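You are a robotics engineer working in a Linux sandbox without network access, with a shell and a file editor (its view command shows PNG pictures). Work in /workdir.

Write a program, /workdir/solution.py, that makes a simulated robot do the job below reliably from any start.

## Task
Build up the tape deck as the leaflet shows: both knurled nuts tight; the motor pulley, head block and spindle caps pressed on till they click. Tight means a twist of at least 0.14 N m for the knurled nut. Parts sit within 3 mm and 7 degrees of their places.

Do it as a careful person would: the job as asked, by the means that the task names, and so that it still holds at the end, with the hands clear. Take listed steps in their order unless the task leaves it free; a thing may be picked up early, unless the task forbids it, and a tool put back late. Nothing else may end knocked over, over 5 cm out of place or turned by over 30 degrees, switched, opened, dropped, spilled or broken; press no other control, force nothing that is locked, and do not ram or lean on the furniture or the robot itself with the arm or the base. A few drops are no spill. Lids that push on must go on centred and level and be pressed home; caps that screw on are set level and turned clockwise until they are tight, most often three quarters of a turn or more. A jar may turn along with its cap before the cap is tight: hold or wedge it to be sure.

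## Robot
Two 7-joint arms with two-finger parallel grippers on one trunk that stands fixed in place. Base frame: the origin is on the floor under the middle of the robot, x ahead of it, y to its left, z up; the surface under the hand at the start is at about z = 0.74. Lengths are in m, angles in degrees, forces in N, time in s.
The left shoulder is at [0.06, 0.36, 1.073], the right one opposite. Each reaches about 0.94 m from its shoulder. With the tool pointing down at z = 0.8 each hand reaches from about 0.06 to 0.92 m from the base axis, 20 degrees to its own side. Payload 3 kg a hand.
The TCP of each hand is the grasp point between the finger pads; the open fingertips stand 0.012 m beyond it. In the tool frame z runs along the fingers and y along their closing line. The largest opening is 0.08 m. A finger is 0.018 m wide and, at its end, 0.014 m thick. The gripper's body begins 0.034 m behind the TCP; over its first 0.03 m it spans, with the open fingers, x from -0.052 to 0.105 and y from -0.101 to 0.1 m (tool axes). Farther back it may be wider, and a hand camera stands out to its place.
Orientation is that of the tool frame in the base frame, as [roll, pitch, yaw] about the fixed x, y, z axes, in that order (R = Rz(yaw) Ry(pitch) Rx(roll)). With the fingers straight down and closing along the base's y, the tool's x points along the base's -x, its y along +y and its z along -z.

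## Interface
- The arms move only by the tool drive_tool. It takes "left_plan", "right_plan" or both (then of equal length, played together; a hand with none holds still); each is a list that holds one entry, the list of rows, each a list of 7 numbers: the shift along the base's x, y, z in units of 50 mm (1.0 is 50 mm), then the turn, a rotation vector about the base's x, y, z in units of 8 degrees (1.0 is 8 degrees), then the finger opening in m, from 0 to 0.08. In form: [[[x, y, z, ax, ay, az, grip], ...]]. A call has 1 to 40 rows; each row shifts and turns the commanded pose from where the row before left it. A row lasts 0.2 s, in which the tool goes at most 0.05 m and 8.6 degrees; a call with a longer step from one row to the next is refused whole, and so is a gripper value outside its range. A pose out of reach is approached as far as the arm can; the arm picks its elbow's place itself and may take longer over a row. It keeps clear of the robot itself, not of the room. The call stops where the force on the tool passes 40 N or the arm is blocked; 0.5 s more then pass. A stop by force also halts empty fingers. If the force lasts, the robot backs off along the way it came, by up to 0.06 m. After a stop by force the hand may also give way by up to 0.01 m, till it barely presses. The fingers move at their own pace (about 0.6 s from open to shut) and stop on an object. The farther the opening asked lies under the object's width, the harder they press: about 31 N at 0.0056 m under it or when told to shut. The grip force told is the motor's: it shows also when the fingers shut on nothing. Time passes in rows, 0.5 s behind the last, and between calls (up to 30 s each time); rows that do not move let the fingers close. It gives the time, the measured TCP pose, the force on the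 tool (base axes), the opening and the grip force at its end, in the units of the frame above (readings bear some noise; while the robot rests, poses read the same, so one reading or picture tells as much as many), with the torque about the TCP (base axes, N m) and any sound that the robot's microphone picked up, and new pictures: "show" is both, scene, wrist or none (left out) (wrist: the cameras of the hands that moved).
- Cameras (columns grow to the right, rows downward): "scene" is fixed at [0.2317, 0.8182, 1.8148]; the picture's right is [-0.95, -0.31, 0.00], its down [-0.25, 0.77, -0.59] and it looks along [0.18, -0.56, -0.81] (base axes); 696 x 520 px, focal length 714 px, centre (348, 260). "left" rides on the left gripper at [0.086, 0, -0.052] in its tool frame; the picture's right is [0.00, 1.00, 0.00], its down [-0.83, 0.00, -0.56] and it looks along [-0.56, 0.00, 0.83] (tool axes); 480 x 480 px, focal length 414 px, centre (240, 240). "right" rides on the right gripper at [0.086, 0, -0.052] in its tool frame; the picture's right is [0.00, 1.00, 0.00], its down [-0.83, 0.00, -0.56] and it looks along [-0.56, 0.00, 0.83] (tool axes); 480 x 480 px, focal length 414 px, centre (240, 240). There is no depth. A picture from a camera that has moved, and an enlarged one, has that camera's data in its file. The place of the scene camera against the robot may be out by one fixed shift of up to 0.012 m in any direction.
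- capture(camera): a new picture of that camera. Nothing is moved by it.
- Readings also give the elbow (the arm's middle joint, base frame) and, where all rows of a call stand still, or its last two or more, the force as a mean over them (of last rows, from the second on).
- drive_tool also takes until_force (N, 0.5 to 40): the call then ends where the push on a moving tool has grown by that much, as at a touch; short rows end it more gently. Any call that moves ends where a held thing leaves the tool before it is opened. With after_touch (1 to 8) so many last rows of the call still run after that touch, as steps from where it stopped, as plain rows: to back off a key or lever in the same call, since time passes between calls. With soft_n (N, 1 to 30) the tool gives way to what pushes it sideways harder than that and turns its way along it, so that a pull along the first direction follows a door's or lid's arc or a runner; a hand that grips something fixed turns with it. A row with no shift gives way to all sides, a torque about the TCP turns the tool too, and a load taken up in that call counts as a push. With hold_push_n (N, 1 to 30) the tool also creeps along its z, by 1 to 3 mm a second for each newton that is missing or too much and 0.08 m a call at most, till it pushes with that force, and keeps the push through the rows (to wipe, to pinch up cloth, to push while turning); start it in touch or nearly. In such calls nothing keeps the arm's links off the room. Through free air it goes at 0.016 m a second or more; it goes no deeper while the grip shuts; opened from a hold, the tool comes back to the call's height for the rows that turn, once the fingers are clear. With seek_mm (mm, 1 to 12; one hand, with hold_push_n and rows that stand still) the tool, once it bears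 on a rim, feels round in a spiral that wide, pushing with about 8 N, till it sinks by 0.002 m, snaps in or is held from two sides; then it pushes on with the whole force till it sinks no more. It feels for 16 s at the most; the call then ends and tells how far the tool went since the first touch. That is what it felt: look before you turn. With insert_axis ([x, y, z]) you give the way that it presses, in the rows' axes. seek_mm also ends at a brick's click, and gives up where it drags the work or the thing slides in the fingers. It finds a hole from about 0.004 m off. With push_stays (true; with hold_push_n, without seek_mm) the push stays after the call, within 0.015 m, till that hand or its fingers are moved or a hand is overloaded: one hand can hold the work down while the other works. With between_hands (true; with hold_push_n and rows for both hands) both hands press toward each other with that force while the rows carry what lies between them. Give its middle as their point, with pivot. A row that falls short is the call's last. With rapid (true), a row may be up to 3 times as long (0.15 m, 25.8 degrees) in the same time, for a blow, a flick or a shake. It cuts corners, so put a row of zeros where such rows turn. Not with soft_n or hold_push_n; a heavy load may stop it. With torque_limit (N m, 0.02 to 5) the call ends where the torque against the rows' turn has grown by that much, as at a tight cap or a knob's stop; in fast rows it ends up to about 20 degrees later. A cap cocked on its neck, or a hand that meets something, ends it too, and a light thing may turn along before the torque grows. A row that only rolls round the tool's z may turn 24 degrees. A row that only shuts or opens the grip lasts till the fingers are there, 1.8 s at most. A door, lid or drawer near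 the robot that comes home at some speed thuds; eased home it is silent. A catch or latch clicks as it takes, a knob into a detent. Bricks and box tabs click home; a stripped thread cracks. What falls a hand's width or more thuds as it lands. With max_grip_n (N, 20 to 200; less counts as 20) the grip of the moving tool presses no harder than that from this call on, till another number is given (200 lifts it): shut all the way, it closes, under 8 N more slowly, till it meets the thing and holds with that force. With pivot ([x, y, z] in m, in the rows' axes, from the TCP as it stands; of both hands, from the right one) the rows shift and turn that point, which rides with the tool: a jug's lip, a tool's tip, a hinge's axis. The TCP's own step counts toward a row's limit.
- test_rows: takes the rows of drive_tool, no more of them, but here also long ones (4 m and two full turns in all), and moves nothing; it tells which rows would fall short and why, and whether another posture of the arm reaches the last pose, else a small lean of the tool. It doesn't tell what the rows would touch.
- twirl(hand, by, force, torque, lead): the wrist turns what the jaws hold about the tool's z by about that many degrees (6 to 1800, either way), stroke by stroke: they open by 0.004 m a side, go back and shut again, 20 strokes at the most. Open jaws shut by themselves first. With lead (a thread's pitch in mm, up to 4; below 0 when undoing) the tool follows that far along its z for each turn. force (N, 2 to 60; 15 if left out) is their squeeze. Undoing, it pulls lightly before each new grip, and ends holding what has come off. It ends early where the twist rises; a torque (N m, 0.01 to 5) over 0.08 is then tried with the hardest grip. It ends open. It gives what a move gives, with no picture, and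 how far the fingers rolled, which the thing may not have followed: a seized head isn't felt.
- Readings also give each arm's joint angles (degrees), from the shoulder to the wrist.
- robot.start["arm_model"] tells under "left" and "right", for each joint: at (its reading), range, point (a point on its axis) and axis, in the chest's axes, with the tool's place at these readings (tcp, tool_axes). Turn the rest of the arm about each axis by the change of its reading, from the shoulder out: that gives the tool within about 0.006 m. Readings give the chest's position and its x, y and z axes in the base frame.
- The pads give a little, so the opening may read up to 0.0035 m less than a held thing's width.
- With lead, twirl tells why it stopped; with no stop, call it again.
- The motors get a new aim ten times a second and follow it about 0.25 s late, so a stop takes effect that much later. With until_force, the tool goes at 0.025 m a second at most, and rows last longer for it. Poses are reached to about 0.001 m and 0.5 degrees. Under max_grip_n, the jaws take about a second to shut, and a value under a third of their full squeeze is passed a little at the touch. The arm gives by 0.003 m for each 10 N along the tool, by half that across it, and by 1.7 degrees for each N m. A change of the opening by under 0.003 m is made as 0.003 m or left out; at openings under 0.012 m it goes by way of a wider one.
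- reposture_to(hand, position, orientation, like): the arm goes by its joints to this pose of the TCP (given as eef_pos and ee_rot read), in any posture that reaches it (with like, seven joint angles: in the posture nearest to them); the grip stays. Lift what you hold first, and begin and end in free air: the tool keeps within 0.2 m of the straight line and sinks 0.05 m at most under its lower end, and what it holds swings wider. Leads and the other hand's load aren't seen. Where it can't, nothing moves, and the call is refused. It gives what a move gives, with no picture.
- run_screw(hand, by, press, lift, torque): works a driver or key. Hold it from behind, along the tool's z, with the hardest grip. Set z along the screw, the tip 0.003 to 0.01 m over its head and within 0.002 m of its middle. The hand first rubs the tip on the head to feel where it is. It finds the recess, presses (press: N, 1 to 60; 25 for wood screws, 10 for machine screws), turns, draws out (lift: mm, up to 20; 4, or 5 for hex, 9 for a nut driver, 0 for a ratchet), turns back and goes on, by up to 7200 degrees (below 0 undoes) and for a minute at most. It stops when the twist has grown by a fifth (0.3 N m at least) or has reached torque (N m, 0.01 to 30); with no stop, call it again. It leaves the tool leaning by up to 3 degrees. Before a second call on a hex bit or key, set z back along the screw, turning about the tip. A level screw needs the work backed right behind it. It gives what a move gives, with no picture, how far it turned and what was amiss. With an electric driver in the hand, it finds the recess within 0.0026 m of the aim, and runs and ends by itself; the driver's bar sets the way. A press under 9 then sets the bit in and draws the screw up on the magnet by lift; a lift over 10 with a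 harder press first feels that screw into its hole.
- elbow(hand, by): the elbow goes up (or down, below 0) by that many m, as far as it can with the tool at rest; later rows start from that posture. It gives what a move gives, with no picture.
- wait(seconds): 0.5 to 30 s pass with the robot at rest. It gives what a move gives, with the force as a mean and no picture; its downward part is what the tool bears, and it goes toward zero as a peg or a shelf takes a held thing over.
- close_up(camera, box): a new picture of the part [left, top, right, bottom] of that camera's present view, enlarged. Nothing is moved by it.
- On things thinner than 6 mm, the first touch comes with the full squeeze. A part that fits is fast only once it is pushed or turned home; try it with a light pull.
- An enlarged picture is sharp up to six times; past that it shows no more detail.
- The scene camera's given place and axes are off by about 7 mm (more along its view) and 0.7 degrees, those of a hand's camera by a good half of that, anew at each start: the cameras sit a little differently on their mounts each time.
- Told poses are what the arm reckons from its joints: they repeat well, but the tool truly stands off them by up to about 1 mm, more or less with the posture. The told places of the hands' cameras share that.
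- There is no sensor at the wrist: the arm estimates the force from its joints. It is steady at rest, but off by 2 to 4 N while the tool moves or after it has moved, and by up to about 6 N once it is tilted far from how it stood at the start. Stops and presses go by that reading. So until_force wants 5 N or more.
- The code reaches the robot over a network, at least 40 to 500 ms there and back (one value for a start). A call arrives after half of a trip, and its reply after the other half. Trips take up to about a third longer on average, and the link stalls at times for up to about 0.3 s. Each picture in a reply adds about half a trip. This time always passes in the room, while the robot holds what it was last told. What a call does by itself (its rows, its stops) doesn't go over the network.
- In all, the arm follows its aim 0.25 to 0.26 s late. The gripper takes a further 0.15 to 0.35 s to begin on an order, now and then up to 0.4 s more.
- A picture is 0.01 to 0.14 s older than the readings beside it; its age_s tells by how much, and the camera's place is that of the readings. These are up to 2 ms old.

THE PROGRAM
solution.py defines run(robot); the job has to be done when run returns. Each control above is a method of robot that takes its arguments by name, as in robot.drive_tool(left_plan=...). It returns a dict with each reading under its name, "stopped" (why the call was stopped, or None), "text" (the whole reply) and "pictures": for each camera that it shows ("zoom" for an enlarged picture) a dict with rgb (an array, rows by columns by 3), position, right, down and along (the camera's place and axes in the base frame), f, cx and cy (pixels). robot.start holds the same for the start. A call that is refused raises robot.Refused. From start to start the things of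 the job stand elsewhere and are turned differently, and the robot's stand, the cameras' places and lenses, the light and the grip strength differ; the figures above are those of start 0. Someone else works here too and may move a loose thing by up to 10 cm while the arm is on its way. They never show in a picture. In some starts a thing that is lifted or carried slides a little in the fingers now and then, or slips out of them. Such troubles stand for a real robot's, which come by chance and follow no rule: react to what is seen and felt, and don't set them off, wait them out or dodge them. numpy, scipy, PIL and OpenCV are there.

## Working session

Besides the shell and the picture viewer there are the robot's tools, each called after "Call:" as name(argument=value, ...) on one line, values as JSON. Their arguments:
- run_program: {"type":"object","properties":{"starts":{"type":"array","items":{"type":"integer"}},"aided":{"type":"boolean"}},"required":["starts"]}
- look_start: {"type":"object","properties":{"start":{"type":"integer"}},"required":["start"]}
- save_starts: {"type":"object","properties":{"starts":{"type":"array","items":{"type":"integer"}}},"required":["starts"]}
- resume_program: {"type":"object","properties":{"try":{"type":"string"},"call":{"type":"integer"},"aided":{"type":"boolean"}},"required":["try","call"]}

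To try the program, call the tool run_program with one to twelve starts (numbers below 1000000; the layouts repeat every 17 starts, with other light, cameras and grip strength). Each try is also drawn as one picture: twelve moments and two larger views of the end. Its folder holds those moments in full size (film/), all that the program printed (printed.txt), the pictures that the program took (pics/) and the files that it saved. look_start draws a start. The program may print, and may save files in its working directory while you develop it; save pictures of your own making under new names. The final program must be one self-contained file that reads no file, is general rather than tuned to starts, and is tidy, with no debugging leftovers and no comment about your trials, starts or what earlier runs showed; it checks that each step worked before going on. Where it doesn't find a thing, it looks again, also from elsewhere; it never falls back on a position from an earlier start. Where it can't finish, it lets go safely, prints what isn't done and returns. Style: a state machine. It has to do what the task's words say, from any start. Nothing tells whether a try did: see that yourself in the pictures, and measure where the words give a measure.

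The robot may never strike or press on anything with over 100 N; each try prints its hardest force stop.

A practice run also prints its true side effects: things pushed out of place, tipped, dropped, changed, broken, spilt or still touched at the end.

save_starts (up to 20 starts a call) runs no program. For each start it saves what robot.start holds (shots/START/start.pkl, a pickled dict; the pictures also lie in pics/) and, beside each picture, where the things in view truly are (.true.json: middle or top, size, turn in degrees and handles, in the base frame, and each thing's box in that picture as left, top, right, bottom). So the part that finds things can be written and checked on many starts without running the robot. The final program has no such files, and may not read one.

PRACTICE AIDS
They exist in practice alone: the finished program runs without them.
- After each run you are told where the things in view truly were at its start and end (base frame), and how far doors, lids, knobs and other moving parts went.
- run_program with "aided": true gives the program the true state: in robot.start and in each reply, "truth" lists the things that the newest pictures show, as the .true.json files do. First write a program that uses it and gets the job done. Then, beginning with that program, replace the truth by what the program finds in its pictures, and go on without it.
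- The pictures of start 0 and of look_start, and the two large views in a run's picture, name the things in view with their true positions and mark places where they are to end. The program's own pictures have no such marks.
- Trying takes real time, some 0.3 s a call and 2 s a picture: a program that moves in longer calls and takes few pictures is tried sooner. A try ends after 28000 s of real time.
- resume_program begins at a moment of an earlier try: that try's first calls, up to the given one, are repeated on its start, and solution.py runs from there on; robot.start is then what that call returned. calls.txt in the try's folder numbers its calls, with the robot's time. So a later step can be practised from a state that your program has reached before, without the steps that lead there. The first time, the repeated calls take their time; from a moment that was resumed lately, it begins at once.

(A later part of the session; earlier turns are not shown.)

View /workdir/runs/026_start74/film.png

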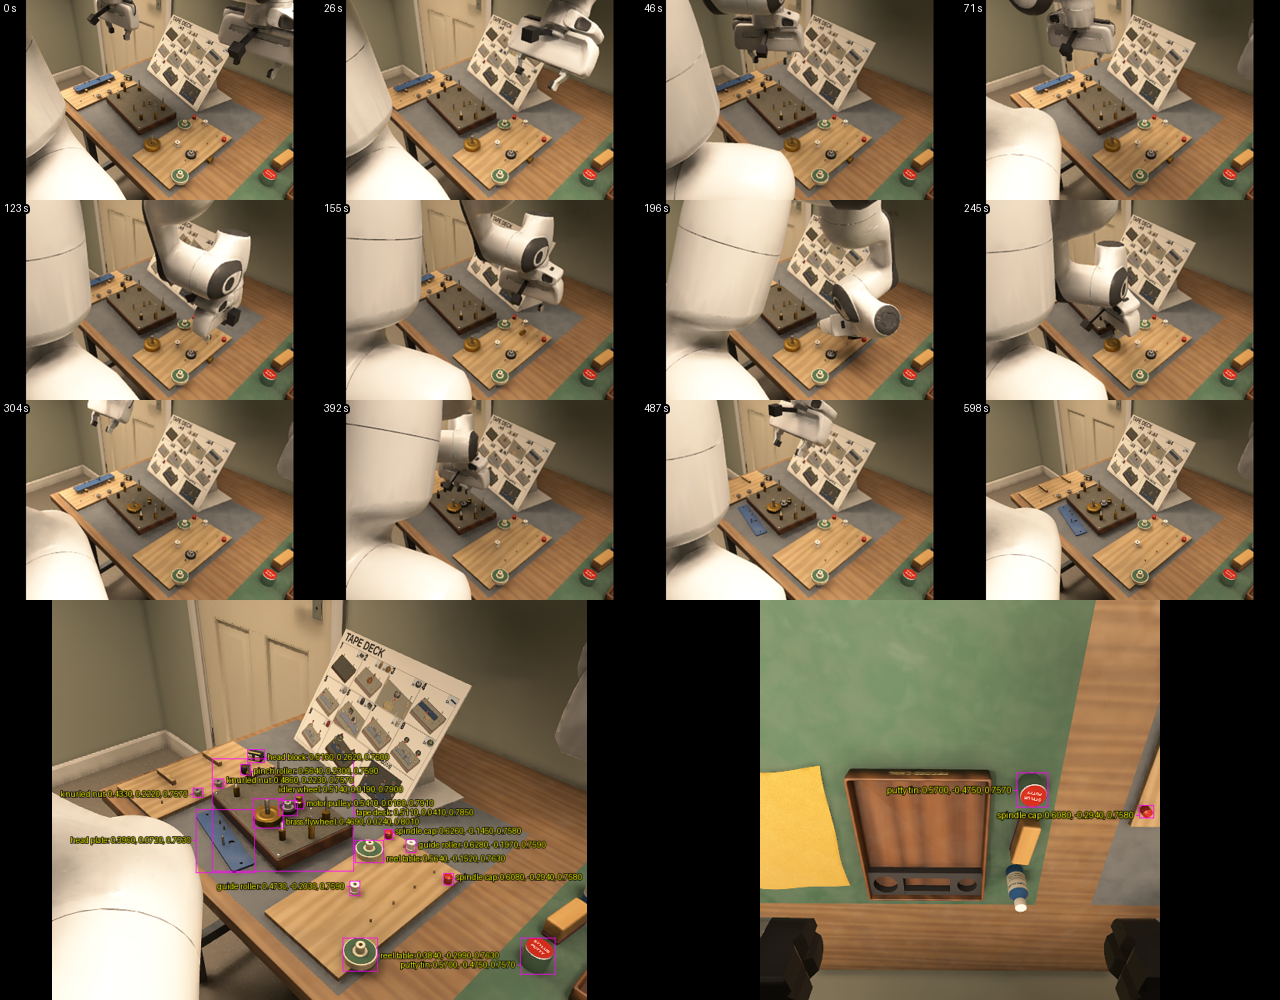

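```bash
cd /workdir; cat src/c_models.py
```

```text
# ---------------------------------------------------------------- the things, measured in mm

TABLE = 0.7407      # as the arms reckon it, which sag a little

# The camera on its nominal mount, in the tool frame.
CAMERA = frame(np.c_[Y, unit((-0.8269, 0, -0.5623)), unit((-0.5623, 0, 0.8269))], (0.086, 0, -0.052))


def finger_poses(tool, opening):
    """Frames in the middle of both gripping faces; the second finger is the first, mirrored."""
    return (tool @ frame(None, (0, opening / 2, 0)),
            tool @ frame(np.diag([1.0, -1.0, 1.0]), (0, -opening / 2, 0)))


FINGER_SHADE = Shape(1).solid((-10.5, -2, -7), (10.5, 15.5, 13)).solid((-12, 5, -40), (12, 28, -4))

# The deck's frame lies in the middle of its foot; y points to the reels.
DECK_TOP = 36.0
PINS = {  # x, y, radius and height of the post, height of the pin
    "flywheel": (22, -39, 6, 2, 28), "idler": (22, 7.2, 6, 4, 26), "motor": (22, 33.4, 7, 3, 15),
    "stud 1": (-86, -47, 7, 22, 38), "stud 2": (86, -47, 7, 22, 38),
    "guide 1": (-113, -2, 6, 27, 48), "guide 2": (113, -2, 6, 27, 48),
    "reel 1": (-84, 53, 8, 18, 54), "reel 2": (84, 53, 8, 18, 54),
}


def pin_profile(foot, tip, radius=2.45):
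    return [(radius, foot, "steel"), (radius, tip - 0.85), (radius - 0.85, tip), (0, tip)]


def deck_shape():
    shape = Shape(2.0).prism([(-125.6, -84.2), (125.6, -84.2), (125.6, 84.2), (-125.6, 84.2)],
                             DECK_TOP, DECK_TOP)
    shape.edges[:, 13] *= 0.4
    for name, (x, y, radius, post, tip) in PINS.items():
        if name.startswith("stud"):
            angles = np.arange(6) * np.pi / 3 + np.pi / 2
            shape.prism(np.c_[x + radius * np.cos(angles), y + radius * np.sin(angles)],
                        DECK_TOP, DECK_TOP + post)
            shape.tubes = np.vstack([shape.tubes, np.array(
                [x, y, 0.84 * radius, 0, DECK_TOP + 0.02, DECK_TOP + post - 0.02]) * MM])
            shape.lathe(pin_profile(post, tip), (x, y, DECK_TOP))
        else:
            shape.lathe([(radius, 0, "brass"), (radius, post, "brass")] + pin_profile(post, tip),
                        (x, y, DECK_TOP))
    for x, y in ((119.2, 76.8), (-119.2, 76.8), (119.2, -76.8), (-119.2, -76.8), (5, 50.9), (39, 50.9)):
        shape.ring((x, y, DECK_TOP + 0.2), 2.4)
    return shape.solid((-127, -85, 0), (127, 85, DECK_TOP - 0.2))


DECK = deck_shape()


def head_block_shape():
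    shape = Shape(1.2).block((-17.85, -8.85, 0), (17.85, 8.85, 21.8), 1.5, "black")
    for side, seam in ((-1, 10.9), (1, 12)):
        shape.line((-17, 8.85, seam), (17, 8.85, seam), Y, Y, weight=0.5)
        for x in (-17.85, 17.85):
            shape.line((x, -8, seam), (x, 8, seam), unit(x * X), unit(x * X), weight=0.5)
        shape.block((9 * side - 5.6, -12.95, 5.2), (9 * side + 5.6, -8, 17.2), 0.8, "steel")
        shape.ring((11 * side, 0, 0), 2.6, (0, -1), (0, -1))
    shape.loop([(-15, -7.25, 21.8), (15, -7.25, 21.8), (15, -4.05, 21.8), (-15, -4.05, 21.8)], Z)
    shape.colours[(shape.skin[:, 5] > 0.9) & (np.abs(shape.skin[:, 1] + 5.6 * MM) < 1.8 * MM)] = "yellow"
    return shape


PLATE_TOP = 5.0
PINCH_PIN, HEAD_PINS = (22, -8), ((-43, 11), (-21, 11))


def plate_shape():
    corners = [(92.2 * sx + 5.8 * np.cos(angle), 16.2 * sy + 5.8 * np.sin(angle))
               for k, (sx, sy) in enumerate(((1, 1), (-1, 1), (-1, -1), (1, -1)))
               for angle in (k + np.linspace(0, 1, 4)) * np.pi / 2]
    shape = Shape(2.0).prism(corners, 0, PLATE_TOP, upright_edges=False)
    shape.solid((-97, -21.7, 0), (97, 21.7, PLATE_TOP))
    shape.patch((-96, -22, PLATE_TOP), (96, 22, PLATE_TOP), Z, "blue")
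    for x, y, radius in ((-86, 0, 2.8), (86, 0, 2.8), (22, 8, 5.6)):
        shape.ring((x, y, PLATE_TOP), radius)
    shape.lathe(pin_profile(0, 21), (*PINCH_PIN, PLATE_TOP))
    for pin in HEAD_PINS:
        shape.lathe(pin_profile(0, 9, 1.9), (*pin, PLATE_TOP))
    return shape


@dataclass(eq=False)
class Grip:
    """Where the fingers can take a part: along a line midway between two faces."""
    width: float
    start: np.ndarray
    end: np.ndarray
    across: np.ndarray = None   # the way that the fingers shut; any, about a round part

    @cached_property
    def line(self):
        """Points on the line, one for each mm."""
        along = spread(0, 1, MM / np.linalg.norm(self.end - self.start))[:, None]
        return self.start + along * (self.end - self.start)


def grip(width, start, end, across=None):
    return Grip(width * MM, np.array(start) * MM, np.array(end) * MM, across)


@dataclass(eq=False)
class Kind:
    """A kind of part. Its frame lies in the middle of its foot as it is to stand on the deck."""
    name: str
    shape: Shape
    height: float
    grips: tuple = ()
    topple: float = 0.0     # the tilt from which it no longer falls back onto its foot
    round: bool = True
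    reversible: bool = False

    @property
    def middle(self):
        return self.height / 2 * Z

    @cached_property
    def points(self):
        return self.shape.edges[:, :3]

    @cached_property
    def radius(self):
        return float(np.linalg.norm(self.points[:, :2], axis=1).max())

    def tilt(self, upward):
        """Its tilt when its axis has this upward part."""
        return np.arccos(np.clip(np.abs(upward) if self.reversible else upward, -1, 1))


def turned_part(name, step, topple, waists, profile, reversible=False):
    """A round part. The fingers take it by a waist, (lowest z, highest z, width), or by its ends."""
    shape, height = Shape(step).lathe([(2.7, 0.9), *profile], bore=profile[-1][0]), profile[-1][1]
    grips = [grip(width, low * Z, high * Z) for low, high, width in waists]
    grips.append(grip(height, (-3.5, 0, height / 2), (3.5, 0, height / 2), Z))
    return Kind(name, shape, height * MM, tuple(grips), topple * DEG, reversible=reversible)


PULLEY = turned_part("motor pulley", 0.8, 35, ((14.5, 23.5, 12), (0.5, 13, 15.8)), [
    (3.3, 0, "brass"), (7.4, 0), (7.9, 0.5, "brass"), (7.9, 12.9), (6.1, 14, "brass"), (6.1, 23.2),
    (5.4, 23.9, "brass"), (0, 23.9)])
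FLYWHEEL = turned_part("flywheel", 1.5, 70, ((16, 45, 9.8), (0, 14, 54.6)), [
    (3.7, 0, "brass"), (27.3, 0, "brass"), (27.3, 14.2, "brass"), (21.7, 14.2, "brass"),
    (11.8, 14.2, "brass"), (4.9, 14.2, "steel"), (4.9, 28.3, "steel"), (4.9, 45), (3.9, 46, "steel"),
    (0, 46)])
IDLER = turned_part("idler wheel", 1.2, 66, ((9.5, 19.5, 13.8), (1, 8, 34.4)), [
    (3.7, 0, "steel"), (11.5, 0, "black"), (16.2, 0), (17.2, 1, "black"), (17.2, 7.8),
    (16.2, 8.8, "black"), (11.5, 8.8, "steel"), (6.9, 8.8, "steel"), (6.9, 19.5), (6.4, 20, "steel"),
    (2.6, 20)])
NUT = turned_part("knurled nut", 0.8, 33, ((5, 14, 18),), [
    (3.2, 0, "steel"), (5.6, 0, "steel"), (5.6, 5.3, "steel"), (9.3, 5.3, "steel"), (9.3, 13.4),
    (8.8, 14, "steel"), (2.75, 14)])
NUT_PITCH = 0.8 * MM
PINCH = turned_part("pinch roller", 0.9, 45, ((1, 17, 20.2),), [
    (3.7, 0), (4.6, 0, "black"), (9.4, 0), (10.1, 0.7, "black"), (10.1, 17.3), (9.4, 18, "black"),
    (4.6, 18, "brass"), (2.6, 18)], reversible=True)
GUIDE = turned_part("guide roller", 0.8, 40, ((0, 18, 15.6),), [
    (3.5, 0, "white"), (7.85, 0, "white"), (7.85, 4.5), (6.7, 5.5, "white"), (6.7, 12.4),
    (7.85, 13.4, "white"), (7.85, 17.9, "white"), (3.35, 17.9)], reversible=True)
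REEL = turned_part("reel table", 1.5, 70, ((13.5, 25.5, 13.8), (0, 12, 49.2)), [
    (3.7, 0, "white"), (24.1, 0), (24.7, 0.6, "white"), (24.7, 11.5), (24.15, 12, "white"),
    (22.75, 12.4, "green"), (10.75, 12.4, "white"), (6.9, 12, "white"), (6.9, 25.3), (6.4, 25.8, "white"),
    (2.75, 25.8)])
CAP = turned_part("spindle cap", 0.8, 40, ((0, 13, 15),), [
    (3.5, 0, "red"), (7.55, 0, "red"), (7.55, 9.2, "red"), (7.55, 12.8, "red"), (4.05, 15.9, "red"), (0, 15.9)])
HEAD = Kind("head block", head_block_shape(), 21.8 * MM,
            (grip(36, 2 * Z, 20 * Z, X), grip(21.9, (0, -1.95, 5.5), (0, -1.95, 16), Y)), 37 * DEG, False)
PLATE = Kind("head plate", plate_shape(), PLATE_TOP * MM,
             (grip(44, (-45, 0, 2.5), (45, 0, 2.5), Y),), 70 * DEG, False)
SMALL_KINDS = (PULLEY, FLYWHEEL, IDLER, NUT, PINCH, GUIDE, REEL, CAP, HEAD)


@dataclass(eq=False)
class Seat:
    """A part's place on the deck."""
    kind: Kind
    place: np.ndarray       # of its foot, in the deck's frame
    rise: float             # how far above that it is clear of the pins
    rest: float             # how far above that it rests till it is pressed or screwed on
    clicks: bool = False
    screws: bool = False


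def seat(kind, at, height, rise, rest=0.0, **fastening):
    return Seat(kind, np.array([*at[:2], DECK_TOP + height]) * MM, rise * MM, rest * MM, **fastening)


SEATS = (  # in the leaflet's order
    seat(PULLEY, PINS["motor"], 3, 12, 2, clicks=True), seat(FLYWHEEL, PINS["flywheel"], 2, 26),
    seat(IDLER, PINS["idler"], 4, 22), seat(PLATE, (0, -47), 22, 26),
    *(seat(NUT, PINS[name], 27, 11, 5, screws=True) for name in ("stud 1", "stud 2")),
    seat(PINCH, (22, -55), 27, 21), seat(HEAD, (-32, -36), 27, 9, 1, clicks=True),
    *(seat(GUIDE, PINS[name], 27, 21) for name in ("guide 1", "guide 2")),
    *(seat(REEL, PINS[name], 18, 36) for name in ("reel 1", "reel 2")),
    *(seat(CAP, PINS[name], 44, 10, 1.5, clicks=True) for name in ("reel 1", "reel 2")),
)


def board_shape(pegs, bars=()):
    shape = Shape(3.0).block((-155, -85, 0), (155, 85, BOARD_TOP), colour="wood")
    shape.step = 1.0
    for peg in pegs:
        shape.lathe([(1.8, 0, "wood"), (1.8, 7, "wood"), (0, 7)], (*peg, BOARD_TOP))
    for x in bars:
        shape.block((x - 5, 0, BOARD_TOP), (x + 5, 70, BOARD_TOP + 12), colour="wood")
    return shape


BOARD_TOP = 10.0
PLAIN_BOARD = board_shape(())
BOARDS = (board_shape([(-45, -45), (10, -45), (65, -45), (120, -45), (135, 35)]),
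          board_shape([(-115, -45), (-55, -45), (110, -45)], (-60, 60)))


def leaflet_shape():
    """The leaflet's frame lies in the middle of its foot line; its printed face looks along -x."""
    shape = Shape(4.0)
    heights = [*range(0, 130, 10), *range(130, 313, 26)]
    for low, high in zip(heights, heights[1:]):
        shape.solid((0.5, -212, low - 0.2), (90, 212, high))
    for height, half_width in ((0, 210), (7, 203), (93, 203)):
        shape.line((0, -half_width, height), (0, half_width, height), -X, -X)
    for y in (-210, -203, 203, 210):
        shape.line((0, y, 0), (0, y, 200), -X, -X)
    return shape


LEAFLET, LEAFLET_LEAN = leaflet_shape(), frame(turn(32 * DEG * Y))

# Till the bench is known, the hands stay above this.
UNSEEN = Shape(1).solid((200, -700, 0), (760, 700, 150)).solid((760, -700, 0), (1200, 700, 280))

# Well beside the boards other things may stand; the hands stay above them.
CLUTTER = Shape(1).solid((-350, 235, 0), (450, 600, 90))

# Ranges of log(red / green), log(green / blue) and brightness under the lights that occur.
COLOURS = {
    "black": ((0.03, 0.32), (0.03, 0.34), (0, 95)), "blue": ((-0.8, 0.05), (-0.6, -0.03), (20, 255)),
    "brass": ((0.12, 0.6), (0.58, 2.0), (20, 255)), "green": ((-0.4, -0.02), (0.2, 0.5), (40, 200)),
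    "red": ((0.55, 3.0), (-0.1, 0.7), (15, 255)), "steel": ((-0.06, 0.25), (-0.06, 0.31), (50, 255)),
    "white": ((-0.06, 0.24), (-0.06, 0.32), (110, 255)), "yellow": ((0.0, 0.22), (0.42, 1.5), (90, 255)),
    "wood": ((0.15, 0.45), (0.28, 0.7), (60, 255)),
}
```

```bash
cd /workdir; cat src/e_search.py
```

```text
# ---------------------------------------------------------------- searching pictures

DIRECTIONS = 12
ROUGH_FREEDOM = np.r_[np.full(3, 4 * MM), np.full(3, 12 * DEG)]


class Grid:
    """Square cells over a piece of a level plane."""

    def __init__(self, low, high, cell):
        self.low, self.cell = np.array(low[:2], float), cell
        self.size = tuple(np.round((np.array(high[:2]) - self.low) / cell).astype(int) + 1)

    def index(self, points):
        return np.rint((np.asarray(points)[..., :2] - self.low) / self.cell).astype(int)

    def place(self, index):
        return self.low + np.asarray(index) * self.cell

    def points(self, height):
        x, y = (low + self.cell * np.arange(count) for low, count in zip(self.low, self.size))
        return np.stack(np.broadcast_arrays(x[:, None], y[None, :], height), -1)


def laid_flat(view, grid, height, blockers=()):
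    """The view's logarithm laid on a level plane, and which cells it shows."""
    pixels, depth = view.project(grid.points(height))
    blur = 0.5 * grid.cell * view.f / float(np.median(depth))
    return (np.log(sample(view.level(blur), pixels) + BLACK_LEVEL),
            (sample(view.mask(blockers, height), pixels) > 250) & view.inside(pixels, 1))


def edge_maps(flat, contrast, tolerance):
    """For each direction, how clear an edge across it lies within tolerance cells of each cell."""
    dx, dy = (cv2.Sobel(flat, cv2.CV_32F, k, 1 - k, scale=0.25) for k in (0, 1))
    xx, xy, yy = (dx * dx).sum(2), (dx * dy).sum(2), (dy * dy).sum(2)
    power = xx + yy
    cosine, sine = (xx - yy) / (power + 1e-9), 2 * xy / (power + 1e-9)
    strength = power / (power + contrast ** 2)
    maps = []
    for angle in np.arange(DIRECTIONS) * 2 * np.pi / DIRECTIONS:
        agreement = np.maximum(cosine * np.cos(angle) + sine * np.sin(angle), 0).astype(np.float32)
        maps.append(cv2.dilate(strength * agreement ** 3, np.ones((2 * tolerance + 1,) * 2)))
    return np.array(maps)


def direction_of(tangents):
    """The number of the edge map for each of these level tangents."""
    across = np.arctan2(tangents[..., 0], -tangents[..., 1])
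    return np.rint(across / np.pi * DIRECTIONS).astype(int) % DIRECTIONS


def peaks(values, count, apart):
    """The cells of the highest local peaks."""
    values = values.astype(np.float32)
    cells = np.argwhere(values >= cv2.dilate(values, np.ones((2 * apart + 1,) * 2)))
    return [tuple(cell) for cell in cells[np.argsort(-values[tuple(cells.T)])[:count]]]


def find_figures(views, area, height, strokes, yaws, count):
    """The likeliest poses of a level figure of strokes, (start, end, weight), at that height."""
    points, tangents, weights = (np.array(column) for column in zip(*(
        (start + s * (end - start), end - start, weight) for start, end, weight in strokes
        for s in spread(0, 1, 15 * MM / np.linalg.norm(end - start)))))
    size = np.linalg.norm(points, axis=1).max()
    grid = Grid(area[0] - size, area[1] + size, 3 * MM)
    maps = np.zeros((DIRECTIONS, *grid.size), np.float32)
    for view in views:
        flat, shown = laid_flat(view, grid, height)
        maps = np.maximum(maps, edge_maps(flat, 0.15, 1) * shown)
    maps -= maps.mean(0)
    border = int(size / grid.cell)
    rows, columns = np.array(grid.size) - 2 * border - 2
    best, best_yaw = np.full((rows, columns), -np.inf), np.zeros((rows, columns))
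    for yaw in yaws:
        rotation = turn(yaw * Z)
        cells = np.rint((points @ rotation.T)[:, :2] / grid.cell).astype(int) + border + 1
        score = sum(weight * maps[k, i:i + rows, j:j + columns] for weight, k, (i, j)
                    in zip(weights.astype(np.float32), direction_of(tangents @ rotation.T), cells))
        best_yaw[score > best] = yaw
        best = np.maximum(best, score)
    return [frame(turn(best_yaw[cell] * Z), (*grid.place(np.add(cell, border + 1)), height))
            for cell in peaks(best, count, 8)]


def find_rectangles(views, area, top, half_sides, count):
    """The likeliest poses of a thing with a rectangular top; each also turned half round."""
    corners = np.array([(1, 1, 0), (-1, 1, 0), (-1, -1, 0), (1, -1, 0)]) * (*half_sides, 0) * MM
    strokes = [(start, end, 1) for start, end in zip(corners, np.roll(corners, 1, 0))]
    return [pose @ frame(turn(yaw * Z)) for pose in find_figures(
        views, area, top, strokes, np.arange(-90, 90, 1.5) * DEG, count) for yaw in (0, np.pi)]


def colour_fit(rgb, ranges):
    """How well these picture values lie within the ranges of a colour, from 0 to 1."""
    red, green, blue = np.moveaxis(np.log(rgb + 12), -1, 0)
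    values = np.stack([red - green, green - blue, rgb.mean(-1)], -1)
    outside = np.maximum(np.maximum(ranges[..., 0] - values, values - ranges[..., 1]), 0)
    return np.exp(-0.5 * ((outside / (0.06, 0.08, 22)) ** 2).sum(-1))


def colour_match(shape, pose, view, blockers=(), fingers=True):
    """The sum of colour fits over the skin in view, and the number of points."""
    points, colours = shape.surface(apply(invert(pose), view.eye))
    points = apply(pose, points)
    pixels = view.project(points)[0]
    shown = view.inside(pixels) & view.open_to(points, blockers, fingers)
    if not shown.any():
        return 0.0, 0
    ranges = np.array([COLOURS[colour] for colour in colours[shown]])
    return colour_fit(sample(view.level(1), pixels[None, shown])[0], ranges).sum(), shown.sum()


def busy_spots(views, grid, height, blockers, count):
    """Places on a level plane where edges of several directions meet."""
    total, seen = np.zeros(grid.size, np.float32), np.zeros(grid.size, np.float32)
    for view in views:
        flat, shown = laid_flat(view, grid, height, blockers)
        shown = cv2.erode(shown.astype(np.uint8), np.ones((5, 5)))
        dx, dy = (cv2.Sobel(flat, cv2.CV_32F, k, 1 - k, scale=0.25) for k in (0, 1))
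        xx, xy, yy = (dx * dx).sum(2), (dx * dy).sum(2), (dy * dy).sum(2)
        xx, xy, yy = (cv2.GaussianBlur(shown * part / (xx + yy + 0.2 ** 2), (0, 0), 6 * MM / grid.cell)
                      for part in (xx, xy, yy))
        total += shown * (xx + yy - np.hypot(xx - yy, 2 * xy))
        seen += shown
    busy = cv2.GaussianBlur(total / np.maximum(seen, 1), (0, 0), 2)
    return [grid.place(cell) for cell in peaks(busy, count, int(9 * MM / grid.cell)) if busy[cell] > 0.04]


@cache
def attitudes(kind):
    """The ways that a kind may lie: rotations, and how high its middle then is."""
    def turned(tips, count):
        return [turn(yaw * Z) @ turn(np.array(tip) * DEG)
                for tip in tips for yaw in np.arange(count) * 2 * np.pi / count]

    if not kind.round:
        rotations = turned([0 * X, 90 * X, -90 * X, 180 * X, 90 * Y, -90 * Y], 24) + turned(
            [27 * X, -27 * X, 27 * Y, -27 * Y], 18)
    elif kind.reversible:
        rotations = turned([0 * X], 1) + turned([35 * X, 60 * X], 10) + turned([90 * X], 24)[:12]
    else:
        rotations = (turned([0 * X, 180 * X], 1) + turned([28 * X, 58 * X, 120 * X, 148 * X], 12)
                     + turned([90 * X], 24))
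    rotations = np.array(rotations)
    return rotations, -((kind.points - kind.middle) @ rotations[:, 2].T).min(0)


@cache
def aspect(kind, polar, azimuth):
    """A fixed number of outline and skin points, about the middle, as seen from that way (degrees)."""
    eye = kind.middle + 0.3 * turn(azimuth * DEG * Z) @ turn(polar * DEG * Y) @ Z
    points, tangents, lengths = kind.shape.outline(eye)
    lengths = lengths * np.linalg.norm(np.cross(tangents, unit(eye - points)), axis=1)
    chosen = np.searchsorted(np.cumsum(lengths), spread(0, lengths.sum(), lengths.sum() / 48))
    skin, colours = kind.shape.surface(eye)
    some = np.linspace(0, len(skin) - 1, 16).astype(int)
    names = list(COLOURS)
    return (np.r_[points[chosen], skin[some]] - kind.middle, tangents[chosen],
            [names.index(colour) for colour in colours[some]], lengths.sum())


def worth(support, colour):
    """What a mm of outline counts for, when so much of edges and colours agrees."""
    return support * (0.35 + 0.65 * colour) - 0.27


class Patch:
    """The views of the surroundings of a spot, laid flat, to try parts in all attitudes there."""

    def __init__(self, views, spot, radius, ground, blockers):
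        self.spot, self.ground, self.level = np.array(spot[:2]), ground, ground + 10 * MM
        self.grid = Grid(self.spot - radius - 65 * MM, self.spot + radius + 65 * MM, MM)
        self.reach = int(radius / MM)
        self.views, self.windows = views, []
        ranges = np.array(list(COLOURS.values()), np.float32)[:, None, None]
        for view in views:
            flat, shown = laid_flat(view, self.grid, self.level, blockers)
            colours = colour_fit(np.exp(flat[::2, ::2]) - BLACK_LEVEL, ranges).repeat(2, 1).repeat(2, 2)
            maps = np.r_[np.where(shown, edge_maps(flat, 0.14, 1), 0.35),
                         np.where(shown, colours[:, :flat.shape[0], :flat.shape[1]], 0.6)]
            self.windows.append(np.lib.stride_tricks.sliding_window_view(
                (255 * maps).astype(np.uint8), (2 * self.reach + 1,) * 2, (1, 2)))

    def guesses(self, kind, count):
        """The best (worth, pose) for a kind of part, each in another attitude."""
        rotations, heights = attitudes(kind)
        middles = np.c_[np.tile(self.spot, (len(heights), 1)), self.ground + heights]
        total = 0.0
        for view, windows in zip(self.views, self.windows):
            sight = np.einsum("hji,hj->hi", rotations, unit(view.eye - middles))
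            polar = np.rint(np.arccos(sight[:, 2].clip(-1, 1)) / (10 * DEG)).astype(int) * 10
            azimuth = np.arctan2(sight[:, 1], sight[:, 0])
            spin = Rotation.from_rotvec((azimuth * kind.round)[:, None] * Z).as_matrix()
            azimuth = np.rint(azimuth / (20 * DEG)).astype(int) * 20 * (not kind.round)
            points, tangents, colours, lengths = (
                np.array(column) for column in zip(*map(partial(aspect, kind), polar, azimuth)))
            to_base = (rotations @ spin).transpose(0, 2, 1)
            rays, tangents = points @ to_base + middles[:, None] - view.eye, tangents @ to_base
            rays = rays / rays[..., 2:]
            tangents = tangents - rays[:, :tangents.shape[1]] * tangents[..., 2:]
            cells = self.grid.index(view.eye + rays * (self.level - view.eye[2])) - self.reach
            cells = cells.clip(0, windows.shape[1] - 1)
            found = windows[np.c_[direction_of(tangents), DIRECTIONS + colours], cells[..., 0], cells[..., 1]]
            support, colour = (part.sum(1, dtype=np.uint16) / np.float32(255 * part.shape[1])
                               for part in np.split(found, [tangents.shape[1]], 1))
            total = total + worth(support, colour) * np.sqrt(lengths)[:, None, None]
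        best = total.reshape(len(total), -1).max(1) / len(self.views)
        guesses = []
        for i in np.argsort(-best)[:count]:
            offset = (np.array(np.unravel_index(total[i].argmax(), total[i].shape)) - self.reach) * MM
            guesses.append((best[i], frame(rotations[i], middles[i] + (*offset, 0) - rotations[i] @ kind.middle)))
        return guesses


@dataclass(eq=False)
class Sighting:
    kind: Kind
    pose: np.ndarray
    support: float = 0.0
    colour: float = 0.0
    length: float = 0.0     # of its outline in one view
    spare: bool = False     # it is faint, or better sightings make up the number of such parts

    @property
    def middle(self):
        return apply(self.pose, self.kind.middle)

    @property
    def worth(self):
        return worth(self.support, self.colour) * np.sqrt(self.length)

    @property
    def sure(self):
        """Whether a close view bears it out."""
        return self.support > 0.47 and self.colour > 0.4

    @property
    def tilt(self):
        return float(self.kind.tilt(self.pose[2, 2]))

    def covers(self, spot):
        return np.linalg.norm(self.middle[:2] - spot[:2]) < self.kind.radius + 4 * MM

    def is_like(self, other):
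        """Whether both are of one kind in about one attitude."""
        turned = self.pose[:3, :3].T @ other.pose[:3, :3]
        return self.kind is other.kind and (self.kind.tilt(turned[2, 2]) if self.kind.round
                                            else np.linalg.norm(turn_vector(turned))) < 20 * DEG

    def overlaps(self, other):
        return (PLATE not in (self.kind, other.kind) and
                np.linalg.norm(self.middle - other.middle) < 0.6 * (self.kind.radius + other.kind.radius))


def examine(kind, pose, views, blockers, freedom, reaches=(3, 2, 1.3, 0.9), slack=0.6 * MM):
    """Fits a part to the views, turning it about its middle, and judges the result."""
    fit = refine(kind.shape, pose, views, np.array(reaches) * MM, freedom, blockers,
                 slack=slack, pivot=kind.middle)
    matched, count = np.sum([colour_match(kind.shape, shifted(fit.pose, shift), view, blockers)
                             for view, shift in zip(views, fit.shifts)], 0)
    return Sighting(kind, fit.pose, fit.support, matched / max(count, 1), fit.length / len(views))


def locate(kind, pose, views, blockers, freedom):
    """Where views from one posture of the arm have a part that is near this pose."""
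    reaches = (8, 5, 3.5, 2.5, 1.5, 1, 0.7, 0.5)
    return max((examine(kind, pose, views, blockers, freedom, reaches[first:], 0.08 * MM) for first in (4, 2, 0)),
               key=lambda seen: seen.support)


def views_of(place, views, blockers, count):
    """The nearest views that show the place and what is close around it."""
    around = place + 9 * MM * np.r_[np.eye(3), -np.eye(3)[:2]]
    shown = [(view.inside(view.project(around)[0], 4) & view.open_to(around, blockers)).mean() for view in views]
    order = sorted(range(len(views)), key=lambda i: (-shown[i], np.linalg.norm(views[i].eye - place)))
    return [views[i] for i in order[:count] if shown[i] >= max(0.4, max(shown) - 0.3)]


def recognise(kinds, views, spot, radius, ground, blockers, tries):
    """Sightings of these kinds around a spot, the best first."""
    views = views_of(np.r_[spot[:2], ground + 8 * MM], views, blockers, 3)
    if not views:
        return []
    patch = Patch(views, spot, radius, ground, blockers)
    guesses = sorted(((score, kind, pose) for kind in kinds for score, pose in patch.guesses(kind, tries[1])),
                     key=lambda guess: -guess[0])
    sightings = [examine(kind, pose, views, blockers, ROUGH_FREEDOM)
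                 for score, kind, pose in guesses[:tries[0]] if score > 0.02]
    return sorted(sightings, key=lambda sighting: -sighting.worth)
```

```bash
cd /workdir; cat src/a_geom.py src/b_shape.py src/d_fit.py
```

```text
"""Builds up the tape deck with a two-armed robot.

The hand cameras fit models of the deck and its parts to picture edges. A state machine takes
the parts in the leaflet's order: find, stand upright if need be, pick, fit on, fasten, check.
"""
from contextlib import suppress
from copy import copy
from dataclasses import dataclass, field, replace
from enum import Enum, auto
from functools import cache, cached_property, lru_cache, partial
from itertools import islice, product

import cv2
import numpy as np
from scipy.spatial import Delaunay
from scipy.spatial.transform import Rotation

MM = 1e-3
DEG = np.pi / 180
X, Y, Z = np.eye(3)
HANDS = ("left", "right")


# ---------------------------------------------------------------- geometry

def unit(v):
    v = np.asarray(v, float)
    return v / np.maximum(np.linalg.norm(v, axis=-1, keepdims=True), 1e-12)


def turn(vector):
    """Rotation matrix of a rotation vector."""
    return cv2.Rodrigues(np.asarray(vector, float))[0]


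def turn_vector(matrix):
    return Rotation.from_matrix(matrix).as_rotvec()


def turn_between(a, b):
    """The shortest rotation that takes direction a to direction b."""
    axis = np.cross(a, b)
    size = np.linalg.norm(axis)
    if size < 1e-9:
        axis = unit(np.cross(a, X if abs(a[0]) < 0.9 else Y))
        return np.eye(3) if a @ b > 0 else turn(axis * np.pi)
    return turn(axis / size * np.arctan2(size, a @ b))


def angle_between(a, b):
    return float(np.arccos(np.clip(unit(a) @ unit(b), -1, 1)))


def wrap(angle):
    return (angle + np.pi) % (2 * np.pi) - np.pi


def frame(rotation=None, place=(0, 0, 0)):
    pose = np.eye(4)
    if rotation is not None:
        pose[:3, :3] = rotation
    pose[:3, 3] = place
    return pose


def invert(pose):
    return frame(pose[:3, :3].T, -pose[:3, :3].T @ pose[:3, 3])


def apply(pose, points):
    return np.asarray(points, float) @ pose[:3, :3].T + pose[:3, 3]


def shifted(pose, by):
    return frame(pose[:3, :3], pose[:3, 3] + by)


def nudged(pose, twist):
    """The pose shifted by twist[:3] and turned about its own origin by twist[3:]."""
    return frame(turn(twist[3:]) @ pose[:3, :3], pose[:3, 3] + twist[:3])


def twist_between(start, end):
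    return np.r_[end[:3, 3] - start[:3, 3], turn_vector(end[:3, :3] @ start[:3, :3].T)]


def tilt_of(pose):
    return angle_between(pose[:3, 2], Z)


def yaw_of(pose):
    return float(np.arctan2(pose[1, 0], pose[0, 0]))


def spread(low, high, step):
    """Middles of equal pieces, none longer than step, between low and high."""
    count = max(1, int(np.ceil(abs(high - low) / step - 1e-9)))
    return low + (high - low) * (np.arange(count) + 0.5) / count


# ---------------------------------------------------------------- shapes

class Shape:
    """A rigid thing as its edges, its coloured skin and the solids that hide what lies behind.

    Shapes are put together from sizes in mm and answer in m.
    """

    def __init__(self, step):
        self.step = step
        self.edges = np.zeros((0, 14))   # point, tangent, two face normals, rounding, length
        self.walls = np.zeros((0, 7))    # axis point, radius, normal (outward, upward), length
        self.skin = np.zeros((0, 6))     # point, normal
        self.colours = np.zeros(0, "U8")
        self.tubes = np.zeros((0, 6))    # x, y, outer radius, inner radius, bottom, top
        self.boxes = np.zeros((0, 6))    # low corner, high corner

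    def _add_edges(self, points, tangent, first, second, length, rounding=0.0):
        rows = np.zeros((len(points), 14))
        rows[:, 0:3], rows[:, 3:6] = np.asarray(points) * MM, tangent
        rows[:, 6:9], rows[:, 9:12] = first, second
        rows[:, 12], rows[:, 13] = rounding * MM, length * MM
        self.edges = np.vstack([self.edges, rows])

    def _add_skin(self, points, normals, colour):
        rows = np.zeros((len(points), 6))
        rows[:, :3], rows[:, 3:] = np.asarray(points) * MM, normals
        self.skin = np.vstack([self.skin, rows])
        self.colours = np.r_[self.colours, [colour] * len(rows)]

    def _around(self, radius, step, least):
        angles = spread(0, 2 * np.pi, min(step / max(radius, 1e-6), 2 * np.pi / least))
        return np.c_[np.cos(angles), np.sin(angles), np.zeros(len(angles))]

    def ring(self, middle, radius, first=(0, 1), second=(0, 1), weight=1.0):
        """A level circular edge; the two face normals are given as (outward, upward)."""
        out = self._around(radius, self.step, 14)
        self._add_edges(np.array(middle) + radius * out, np.cross(Z, out),
                        first[0] * out + first[1] * Z, second[0] * out + second[1] * Z,
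                        weight * 2 * np.pi * radius / len(out))
        return self

    def line(self, start, end, first, second, rounding=0.0, weight=1.0):
        """A straight edge between two faces; a rounded one is given by its core line."""
        start, end = np.array(start, float), np.array(end, float)
        length = np.linalg.norm(end - start)
        along = spread(0, 1, self.step / length)[:, None]
        self._add_edges(start + along * (end - start), unit(end - start), first, second,
                        weight * length / len(along), rounding)
        return self

    def loop(self, corners, normal):
        """A closed figure drawn on a face."""
        for start, end in zip(corners, corners[1:] + corners[:1]):
            self.line(start, end, normal, normal)
        return self

    def patch(self, low, high, normal, colour):
        """A flat coloured rectangle."""
        axes = [spread(a, b, 2 * self.step) for a, b in zip(low, high)]
        self._add_skin(np.stack(np.meshgrid(*axes), -1).reshape(-1, 3), normal, colour)
        return self

    def lathe(self, profile, at=(0, 0, 0), bore=0.0):
        """A round body. Its profile, (radius, height, colour onward), runs out, up and back in."""
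        at = np.array(at, float)
        corners = np.array([corner[:2] for corner in profile], float)
        sides = np.diff(corners, axis=0)
        lengths = np.linalg.norm(sides, axis=1)
        normals = np.c_[sides[:, 1], -sides[:, 0]] / lengths[:, None]
        for i, (radius, height) in enumerate(corners):
            before, after = max(i - 1, 0), min(i, len(sides) - 1)
            if radius > 0:
                crowded = min(lengths[before], lengths[after]) < 1.2
                self.ring(at + height * Z, radius, normals[before], normals[after],
                          0.6 if crowded else 1.0)
        for i, (side, length, normal) in enumerate(zip(sides, lengths, normals)):
            if normal[0] > 0.3:
                spots = corners[i] + spread(0, 1, 0.7 * self.step / length)[:, None] * side
                rows = [(*(at + h * Z) * MM, r * MM, *normal, length / len(spots) * MM)
                        for r, h in spots]
                self.walls = np.vstack([self.walls, rows])
                tube = (at[0], at[1], corners[i:i + 2, 0].min() - 0.15, bore,
                        at[2] + corners[i, 1] + 0.02, at[2] + corners[i + 1, 1] - 0.02)
                self.tubes = np.vstack([self.tubes, np.array(tube) * MM])
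            if len(profile[i]) > 2 and length > 1.2:
                for radius, height in corners[i] + spread(0, 1, 2 * self.step / length)[:, None] * side:
                    out = self._around(radius, 2 * self.step, 6)
                    self._add_skin(at + radius * out + height * Z,
                                   normal[0] * out + normal[1] * Z, profile[i][2])
        return self

    def prism(self, corners, bottom, top, upright_edges=True):
        """The edges of an upright prism over anticlockwise corners."""
        corners = np.c_[np.array(corners, float), np.zeros(len(corners))]
        ends = np.roll(corners, -1, axis=0)
        normals = unit(np.cross(ends - corners, Z))
        for i, (start, end) in enumerate(zip(corners, ends)):
            self.line(start + top * Z, end + top * Z, normals[i], Z)
            if bottom < top:
                self.line(start + bottom * Z, end + bottom * Z, normals[i], -Z)
                if upright_edges:
                    self.line(start + bottom * Z, start + top * Z, normals[i - 1], normals[i])
        return self

    def block(self, low, high, rounding=0.0, colour=None):
        """A box with sharp or rounded edges."""
        low, high = np.array(low, float), np.array(high, float)
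        core, axes = np.array([low + rounding, high - rounding]), np.eye(3)
        for a, b, c in ((0, 1, 2), (1, 2, 0), (2, 0, 1)):
            for i, j in ((0, 0), (0, 1), (1, 0), (1, 1)):
                start = core[i, b] * axes[b] + core[j, c] * axes[c]
                self.line(start + core[0, a] * axes[a], start + core[1, a] * axes[a],
                          (2 * i - 1) * axes[b], (2 * j - 1) * axes[c], rounding)
            for side, face in ((-1, low), (1, high)) if colour else ():
                corners = core.copy()
                corners[:, a] = face[a]
                self.patch(corners[0], corners[1], side * axes[a], colour)
        return self.solid(low + 0.3 * rounding, high - 0.3 * rounding)

    def solid(self, low, high):
        """A box that only hides things."""
        self.boxes = np.vstack([self.boxes, np.r_[np.array(low) + 0.1, np.array(high) - 0.1] * MM])
        return self

    def joined(self, other, offset):
        """This shape with another one set on it."""
        shape, (x, y, z) = Shape(self.step), offset
        shape.edges = np.vstack([self.edges, other.edges + np.r_[offset, np.zeros(11)]])
        shape.walls = np.vstack([self.walls, other.walls + np.r_[offset, np.zeros(4)]])
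        shape.tubes = np.vstack([self.tubes, other.tubes + (x, y, 0, 0, z, z)])
        shape.boxes = np.vstack([self.boxes, other.boxes + np.r_[offset, offset]])
        return shape

    @cached_property
    def hulls(self):
        """The corners of each solid."""
        around = self._around(1, 1, 20)
        return [np.array(list(product(*box.reshape(2, 3).T))) for box in self.boxes] + [
            np.vstack([(x, y, z) + radius * around for z in (bottom, top)])
            for x, y, radius, _, bottom, top in self.tubes]

    def hides(self, points, eye):
        """Which of the points lie behind this shape, seen from the eye."""
        rays = eye - points
        rays = np.where(np.abs(rays) < 1e-9, 1e-9, rays)
        hidden = np.zeros(len(points), bool)
        if len(self.tubes):
            x, y, outer, inner, bottom, top = self.tubes.T
            ends = (bottom - points[:, 2:]) / rays[:, 2:], (top - points[:, 2:]) / rays[:, 2:]
            near, far = np.maximum(np.minimum(*ends), 0), np.minimum(np.maximum(*ends), 1)
            dx, dy, rx, ry = points[:, :1] - x, points[:, 1:2] - y, rays[:, :1], rays[:, 1:2]
            closest = np.minimum(np.maximum(-(dx * rx + dy * ry) / (rx * rx + ry * ry), near), far)
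            at_closest, at_near, at_far = (np.hypot(dx + t * rx, dy + t * ry)
                                           for t in (closest, near, far))
            hidden |= ((near < far) & (at_closest < outer)
                       & (np.maximum(at_near, at_far) > inner)).any(1)
        if len(self.boxes):
            ends = [(corner - points[:, None]) / rays[:, None]
                    for corner in (self.boxes[:, :3], self.boxes[:, 3:])]
            near, far = np.minimum(*ends).max(2), np.maximum(*ends).min(2)
            hidden |= (np.maximum(near, 0) < np.minimum(far, 1)).any(1)
        return hidden

    def outline(self, eye):
        """Points, tangents and lengths of the edges and silhouettes that the eye sees."""
        edges = self.edges
        sight = unit(eye - edges[:, :3])
        first, second = ((sight * edges[:, k:k + 3]).sum(1) > 0.03 for k in (6, 9))
        shown = np.where(edges[:, 12] > 0, first != second, first | second)
        edges, sight = edges[shown], sight[shown]
        outward = unit(np.cross(edges[:, 3:6], sight))
        outward *= np.sign((outward * (edges[:, 6:9] + edges[:, 9:12])).sum(1))[:, None]
        rows = [np.c_[edges[:, :3] + edges[:, 12:13] * outward, edges[:, 3:6], edges[:, 13]]]
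        offset = eye - self.walls[:, :3]
        radius, out, up, length = self.walls[:, 3:].T
        cosine = (radius - up * offset[:, 2] / out) / np.maximum(np.hypot(*offset[:, :2].T), 1e-9)
        for side in (-1, 1):
            angle = np.arctan2(offset[:, 1], offset[:, 0]) + side * np.arccos(np.clip(cosine, -1, 1))
            radial = np.c_[np.cos(angle), np.sin(angle), np.zeros(len(angle))]
            rows.append(np.c_[self.walls[:, :3] + radius[:, None] * radial,
                              out[:, None] * Z - up[:, None] * radial, length][np.abs(cosine) < 1])
        rows = np.vstack(rows)
        rows = rows[~self.hides(rows[:, :3], eye)]
        return rows[:, :3], rows[:, 3:6], rows[:, 6]

    def surface(self, eye):
        """Points and colours of the skin that faces the eye."""
        facing = (unit(eye - self.skin[:, :3]) * self.skin[:, 3:]).sum(1) > 0.25
        points, colours = self.skin[facing, :3], self.colours[facing]
        shown = ~self.hides(points, eye)
        return points[shown], colours[shown]


# ---------------------------------------------------------------- fitting shapes to pictures

EDGE_CONTRAST = 0.035
BLACK_LEVEL = 24
MOUNT_FREEDOM = np.r_[3 * MM, 3 * MM, 6 * MM, np.full(3, 0.5 * DEG)]


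@dataclass(eq=False)
class Mount:
    """How a hand's camera truly sits, against where it is told to sit."""
    error: np.ndarray = field(default_factory=frame)


class View:
    """One picture, with the pose of its camera and of the fingers in front of it."""

    def __init__(self, picture, mount, opening):
        self.rgb = np.ascontiguousarray(picture["rgb"])
        self.f, self.middle = picture["f"], np.array([picture["cx"], picture["cy"]]) - 0.5
        u, _, vt = np.linalg.svd(np.c_[picture["right"], picture["down"], picture["along"]])
        self.told = frame(u @ vt, picture["position"])
        self.mount, self.opening = mount, opening
        self._levels = {}

    @property
    def pose(self):
        return self.told @ self.mount.error

    @property
    def tool(self):
        return self.told @ invert(CAMERA)

    @property
    def eye(self):
        return self.pose[:3, 3]

    def taken_from(self, tool):
        """The same picture, had the tool stood there."""
        view = copy(self)
        view.told = tool @ CAMERA
        return view

    def project(self, points):
        """Pixels and depths of points in the base frame."""
        local = apply(invert(self.pose), points)
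        depth = np.maximum(local[..., 2], 1e-3)
        return self.middle + self.f * local[..., :2] / depth[..., None], depth

    def on_level(self, pixels, height):
        """Where the rays through these pixels meet a level plane."""
        flat = (np.asarray(pixels, float) - self.middle) / self.f
        rays = np.concatenate([flat, np.ones_like(flat[..., :1])], -1) @ self.pose[:3, :3].T
        return self.eye + rays * (height - self.eye[2]) / rays[..., 2:]

    def inside(self, pixels, border=0.0):
        size = np.array(self.rgb.shape[1::-1]) - 1
        return ((pixels >= border) & (pixels <= size - border)).all(-1)

    def finger_blockers(self):
        return [(FINGER_SHADE, pose) for pose in finger_poses(self.tool, self.opening)]

    def open_to(self, points, blockers=(), fingers=True):
        """Which points are hidden neither by the fingers nor by the blockers, (shape, pose)."""
        shown = np.ones(len(points), bool)
        for shape, pose in [*blockers, *(self.finger_blockers() if fingers else ())]:
            local = invert(pose)
            shown &= ~shape.hides(apply(local, points), apply(local, self.eye))
        return shown

    def mask(self, blockers, height):
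        """255 for the pixels that the fingers and the blockers leave free above that height."""
        mask = np.full(self.rgb.shape[:2], 255, np.uint8)
        for shape, pose in [*blockers, *self.finger_blockers()]:
            for corners in (apply(pose, hull) for hull in shape.hulls):
                if corners[:, 2].max() > height:
                    pixels = self.project(corners)[0].clip(-2e4, 2e4)
                    cv2.fillConvexPoly(mask, cv2.convexHull(pixels.astype(np.int32)), 0)
        return mask

    def level(self, blur):
        """The picture, blurred by about so many pixels."""
        key = int(round(2 * np.log2(max(blur, 0.7))))
        if key not in self._levels:
            self._levels[key] = cv2.GaussianBlur(self.rgb, (0, 0), 2 ** (key / 2))
        return self._levels[key]

    def forget(self):
        self._levels = {}


def sample(image, pixels):
    return cv2.remap(image, pixels.astype(np.float32), None, cv2.INTER_LINEAR,
                     borderMode=cv2.BORDER_REPLICATE).astype(np.float32)


@dataclass
class Trace:
    """A shape's outline in one view."""
    points: np.ndarray      # in the base frame
    pixels: np.ndarray
    normals: np.ndarray     # across the outline, in the picture
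    across: np.ndarray      # the same direction in the base frame
    lengths: np.ndarray     # of outline that each point stands for, in m
    scale: np.ndarray       # m per pixel


def trace(shape, pose, view, blockers=(), fingers=True, border=2.0):
    points, tangents, lengths = shape.outline(apply(invert(pose), view.eye))
    points, tangents = apply(pose, points), tangents @ pose[:3, :3].T
    pixels, depth = view.project(points)
    across = np.cross(tangents, unit(points - view.eye))
    foreshortening = np.linalg.norm(across, axis=1)
    keep = view.inside(pixels, border) & (foreshortening > 0.15) & (depth > 0.02)
    keep[keep] = view.open_to(points[keep], blockers, fingers)
    across = unit(across[keep])
    flat = across @ view.pose[:3, :2]
    size = np.linalg.norm(flat, axis=1)
    return Trace(points[keep], pixels[keep], flat / size[:, None], across,
                 (lengths * foreshortening)[keep], depth[keep] * size / view.f)


def edges_near(view, line, reach):
    """The three clearest picture edges across each point of a trace: offsets in m, strengths."""
    scale = float(np.median(line.scale))
    step = max(0.6, reach / scale / 9)
    count = max(4, int(np.ceil(reach / scale / step))) + 2
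    steps = np.arange(-count, count + 1) * step
    image = view.level(0.8 * step)
    pixels = line.pixels[:, None] + steps[:, None] * line.normals[:, None]
    along = line.normals[:, None, ::-1] * (1, -1) * max(1.3 * step, min(4.0, 0.25 * MM / scale))
    before, middle, after = (sample(image, pixels + k * along) for k in (-1, 0, 1))
    profile = (before + middle + after) / 3
    rise, brightness = profile[:, 2:] - profile[:, :-2], profile[:, 2:-2] + BLACK_LEVEL
    slope = np.linalg.norm(rise, axis=2)
    left, centre, right = slope[:, :-2], slope[:, 1:-1], slope[:, 2:]
    contrast = np.linalg.norm(rise[:, 1:-1] / brightness, axis=2)
    sideways = np.linalg.norm((after - before)[:, 2:-2] / brightness, axis=2) * step / np.linalg.norm(along[0])
    strength = contrast ** 2 / (contrast ** 2 + EDGE_CONTRAST ** 2 + 4 * sideways ** 2)
    strength *= (centre > left) & (centre >= right) & view.inside(pixels[:, 2:-2])
    offsets = steps[2:-2] + step * 0.5 * (right - left) / np.maximum(2 * centre - left - right, 1e-6)
    best = np.argsort(-strength * (1 + contrast), axis=1)[:, :3]
    strength = np.take_along_axis(strength, best, 1)
    offsets = np.take_along_axis(offsets, best, 1) * (strength > 0)
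    return offsets * line.scale[:, None], strength


@dataclass
class Fit:
    pose: np.ndarray
    support: float          # share of the outline that lies on picture edges
    length: float           # of the outline in view, in m
    shifts: np.ndarray      # by which each view would have the thing elsewhere

    @property
    def evidence(self):
        return (self.support - 0.4) * self.length


def refine(shape, pose, views, reaches, freedom, blockers=(), fingers=True, slack=0.5 * MM,
           pivot=(0, 0, 0), mounts=()):
    """Draws a pose onto the picture edges, searching ever less far (reaches, in m).

    freedom is how far the pose may be off along and about each base axis, turning about
    the pivot; slack is how far the views may disagree with each other. The given camera mounts
    are corrected as well.
    """
    to_shape = frame(None, -np.array(pivot))
    pose = start = pose @ invert(to_shape)
    count = len(views)
    shifts = np.zeros((count, 3))
    first_mount = 6 + 3 * count
    stiffness = np.diag(np.r_[np.asarray(freedom, float), np.full(3 * count, slack),
                              np.tile(MOUNT_FREEDOM, len(mounts))] ** -2.0)
    support = length = 0.0
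    for reach in reaches:
        rows = []
        for i, view in enumerate(views):
            line = trace(shape, shifted(pose, shifts[i]) @ to_shape, view, blockers, fingers)
            if len(line.points) < 4:
                continue
            slopes = np.zeros((len(line.points), len(stiffness)))
            slopes[:, :3] = slopes[:, 6 + 3 * i:9 + 3 * i] = line.across
            slopes[:, 3:6] = np.cross(line.points - pose[:3, 3] - shifts[i], line.across)
            sight = line.points.mean(0) - view.eye
            size_doubt = sight * (0.15 * line.scale[0] + 0.03 * MM) / np.linalg.norm(line.points.std(0))
            stiffness[6 + 3 * i:9 + 3 * i, 6 + 3 * i:9 + 3 * i] = np.linalg.inv(
                slack ** 2 * np.eye(3) + np.outer(size_doubt, size_doubt))
            if view.mount in mounts:
                column = first_mount + 6 * mounts.index(view.mount)
                slopes[:, column:column + 6] = -np.c_[
                    line.across @ view.told[:3, :3],
                    np.cross(line.points - view.eye, line.across) @ view.told[:3, :3]]
            rows.append((slopes, *edges_near(view, line, reach), line.lengths,
                         np.hypot(0.45 * line.scale, 0.1 * MM)))
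        if not rows:
            return Fit(pose @ to_shape, 0.0, 0.0, shifts)
        slopes, offsets, strength, lengths, noise = (np.concatenate(part) for part in zip(*rows))
        so_far = np.concatenate([twist_between(start, pose), shifts.ravel(),
                                 *(twist_between(frame(), mount.error) for mount in mounts)])
        step = np.zeros(len(so_far))
        for width in reach * np.geomspace(0.6, 0.15, 6):
            blur = np.maximum(noise, width)[:, None]
            match = strength * np.exp(-0.5 * ((offsets - (slopes @ step)[:, None]) / blur) ** 2)
            match /= match.sum(1, keepdims=True) + 0.15
            weights = match.sum(1) * lengths / (4 * MM) / blur[:, 0] ** 2
            aims = (match * offsets).sum(1) / np.maximum(match.sum(1), 1e-9)
            step = np.linalg.solve(slopes.T @ (weights[:, None] * slopes) + stiffness,
                                   slopes.T @ (weights * aims) - stiffness @ so_far)
        pose, shifts = nudged(pose, step[:6]), shifts + step[6:first_mount].reshape(-1, 3)
        for mount, twist in zip(mounts, step[first_mount:].reshape(-1, 6)):
            mount.error = nudged(mount.error, twist)
        misses = (offsets - (slopes @ step)[:, None]) / (2 * noise[:, None])
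        length = float(lengths.sum())
        support = float((strength * np.exp(-0.5 * misses ** 2)).max(1) @ lengths) / length
    return Fit(pose @ to_shape, support, length, shifts)
```

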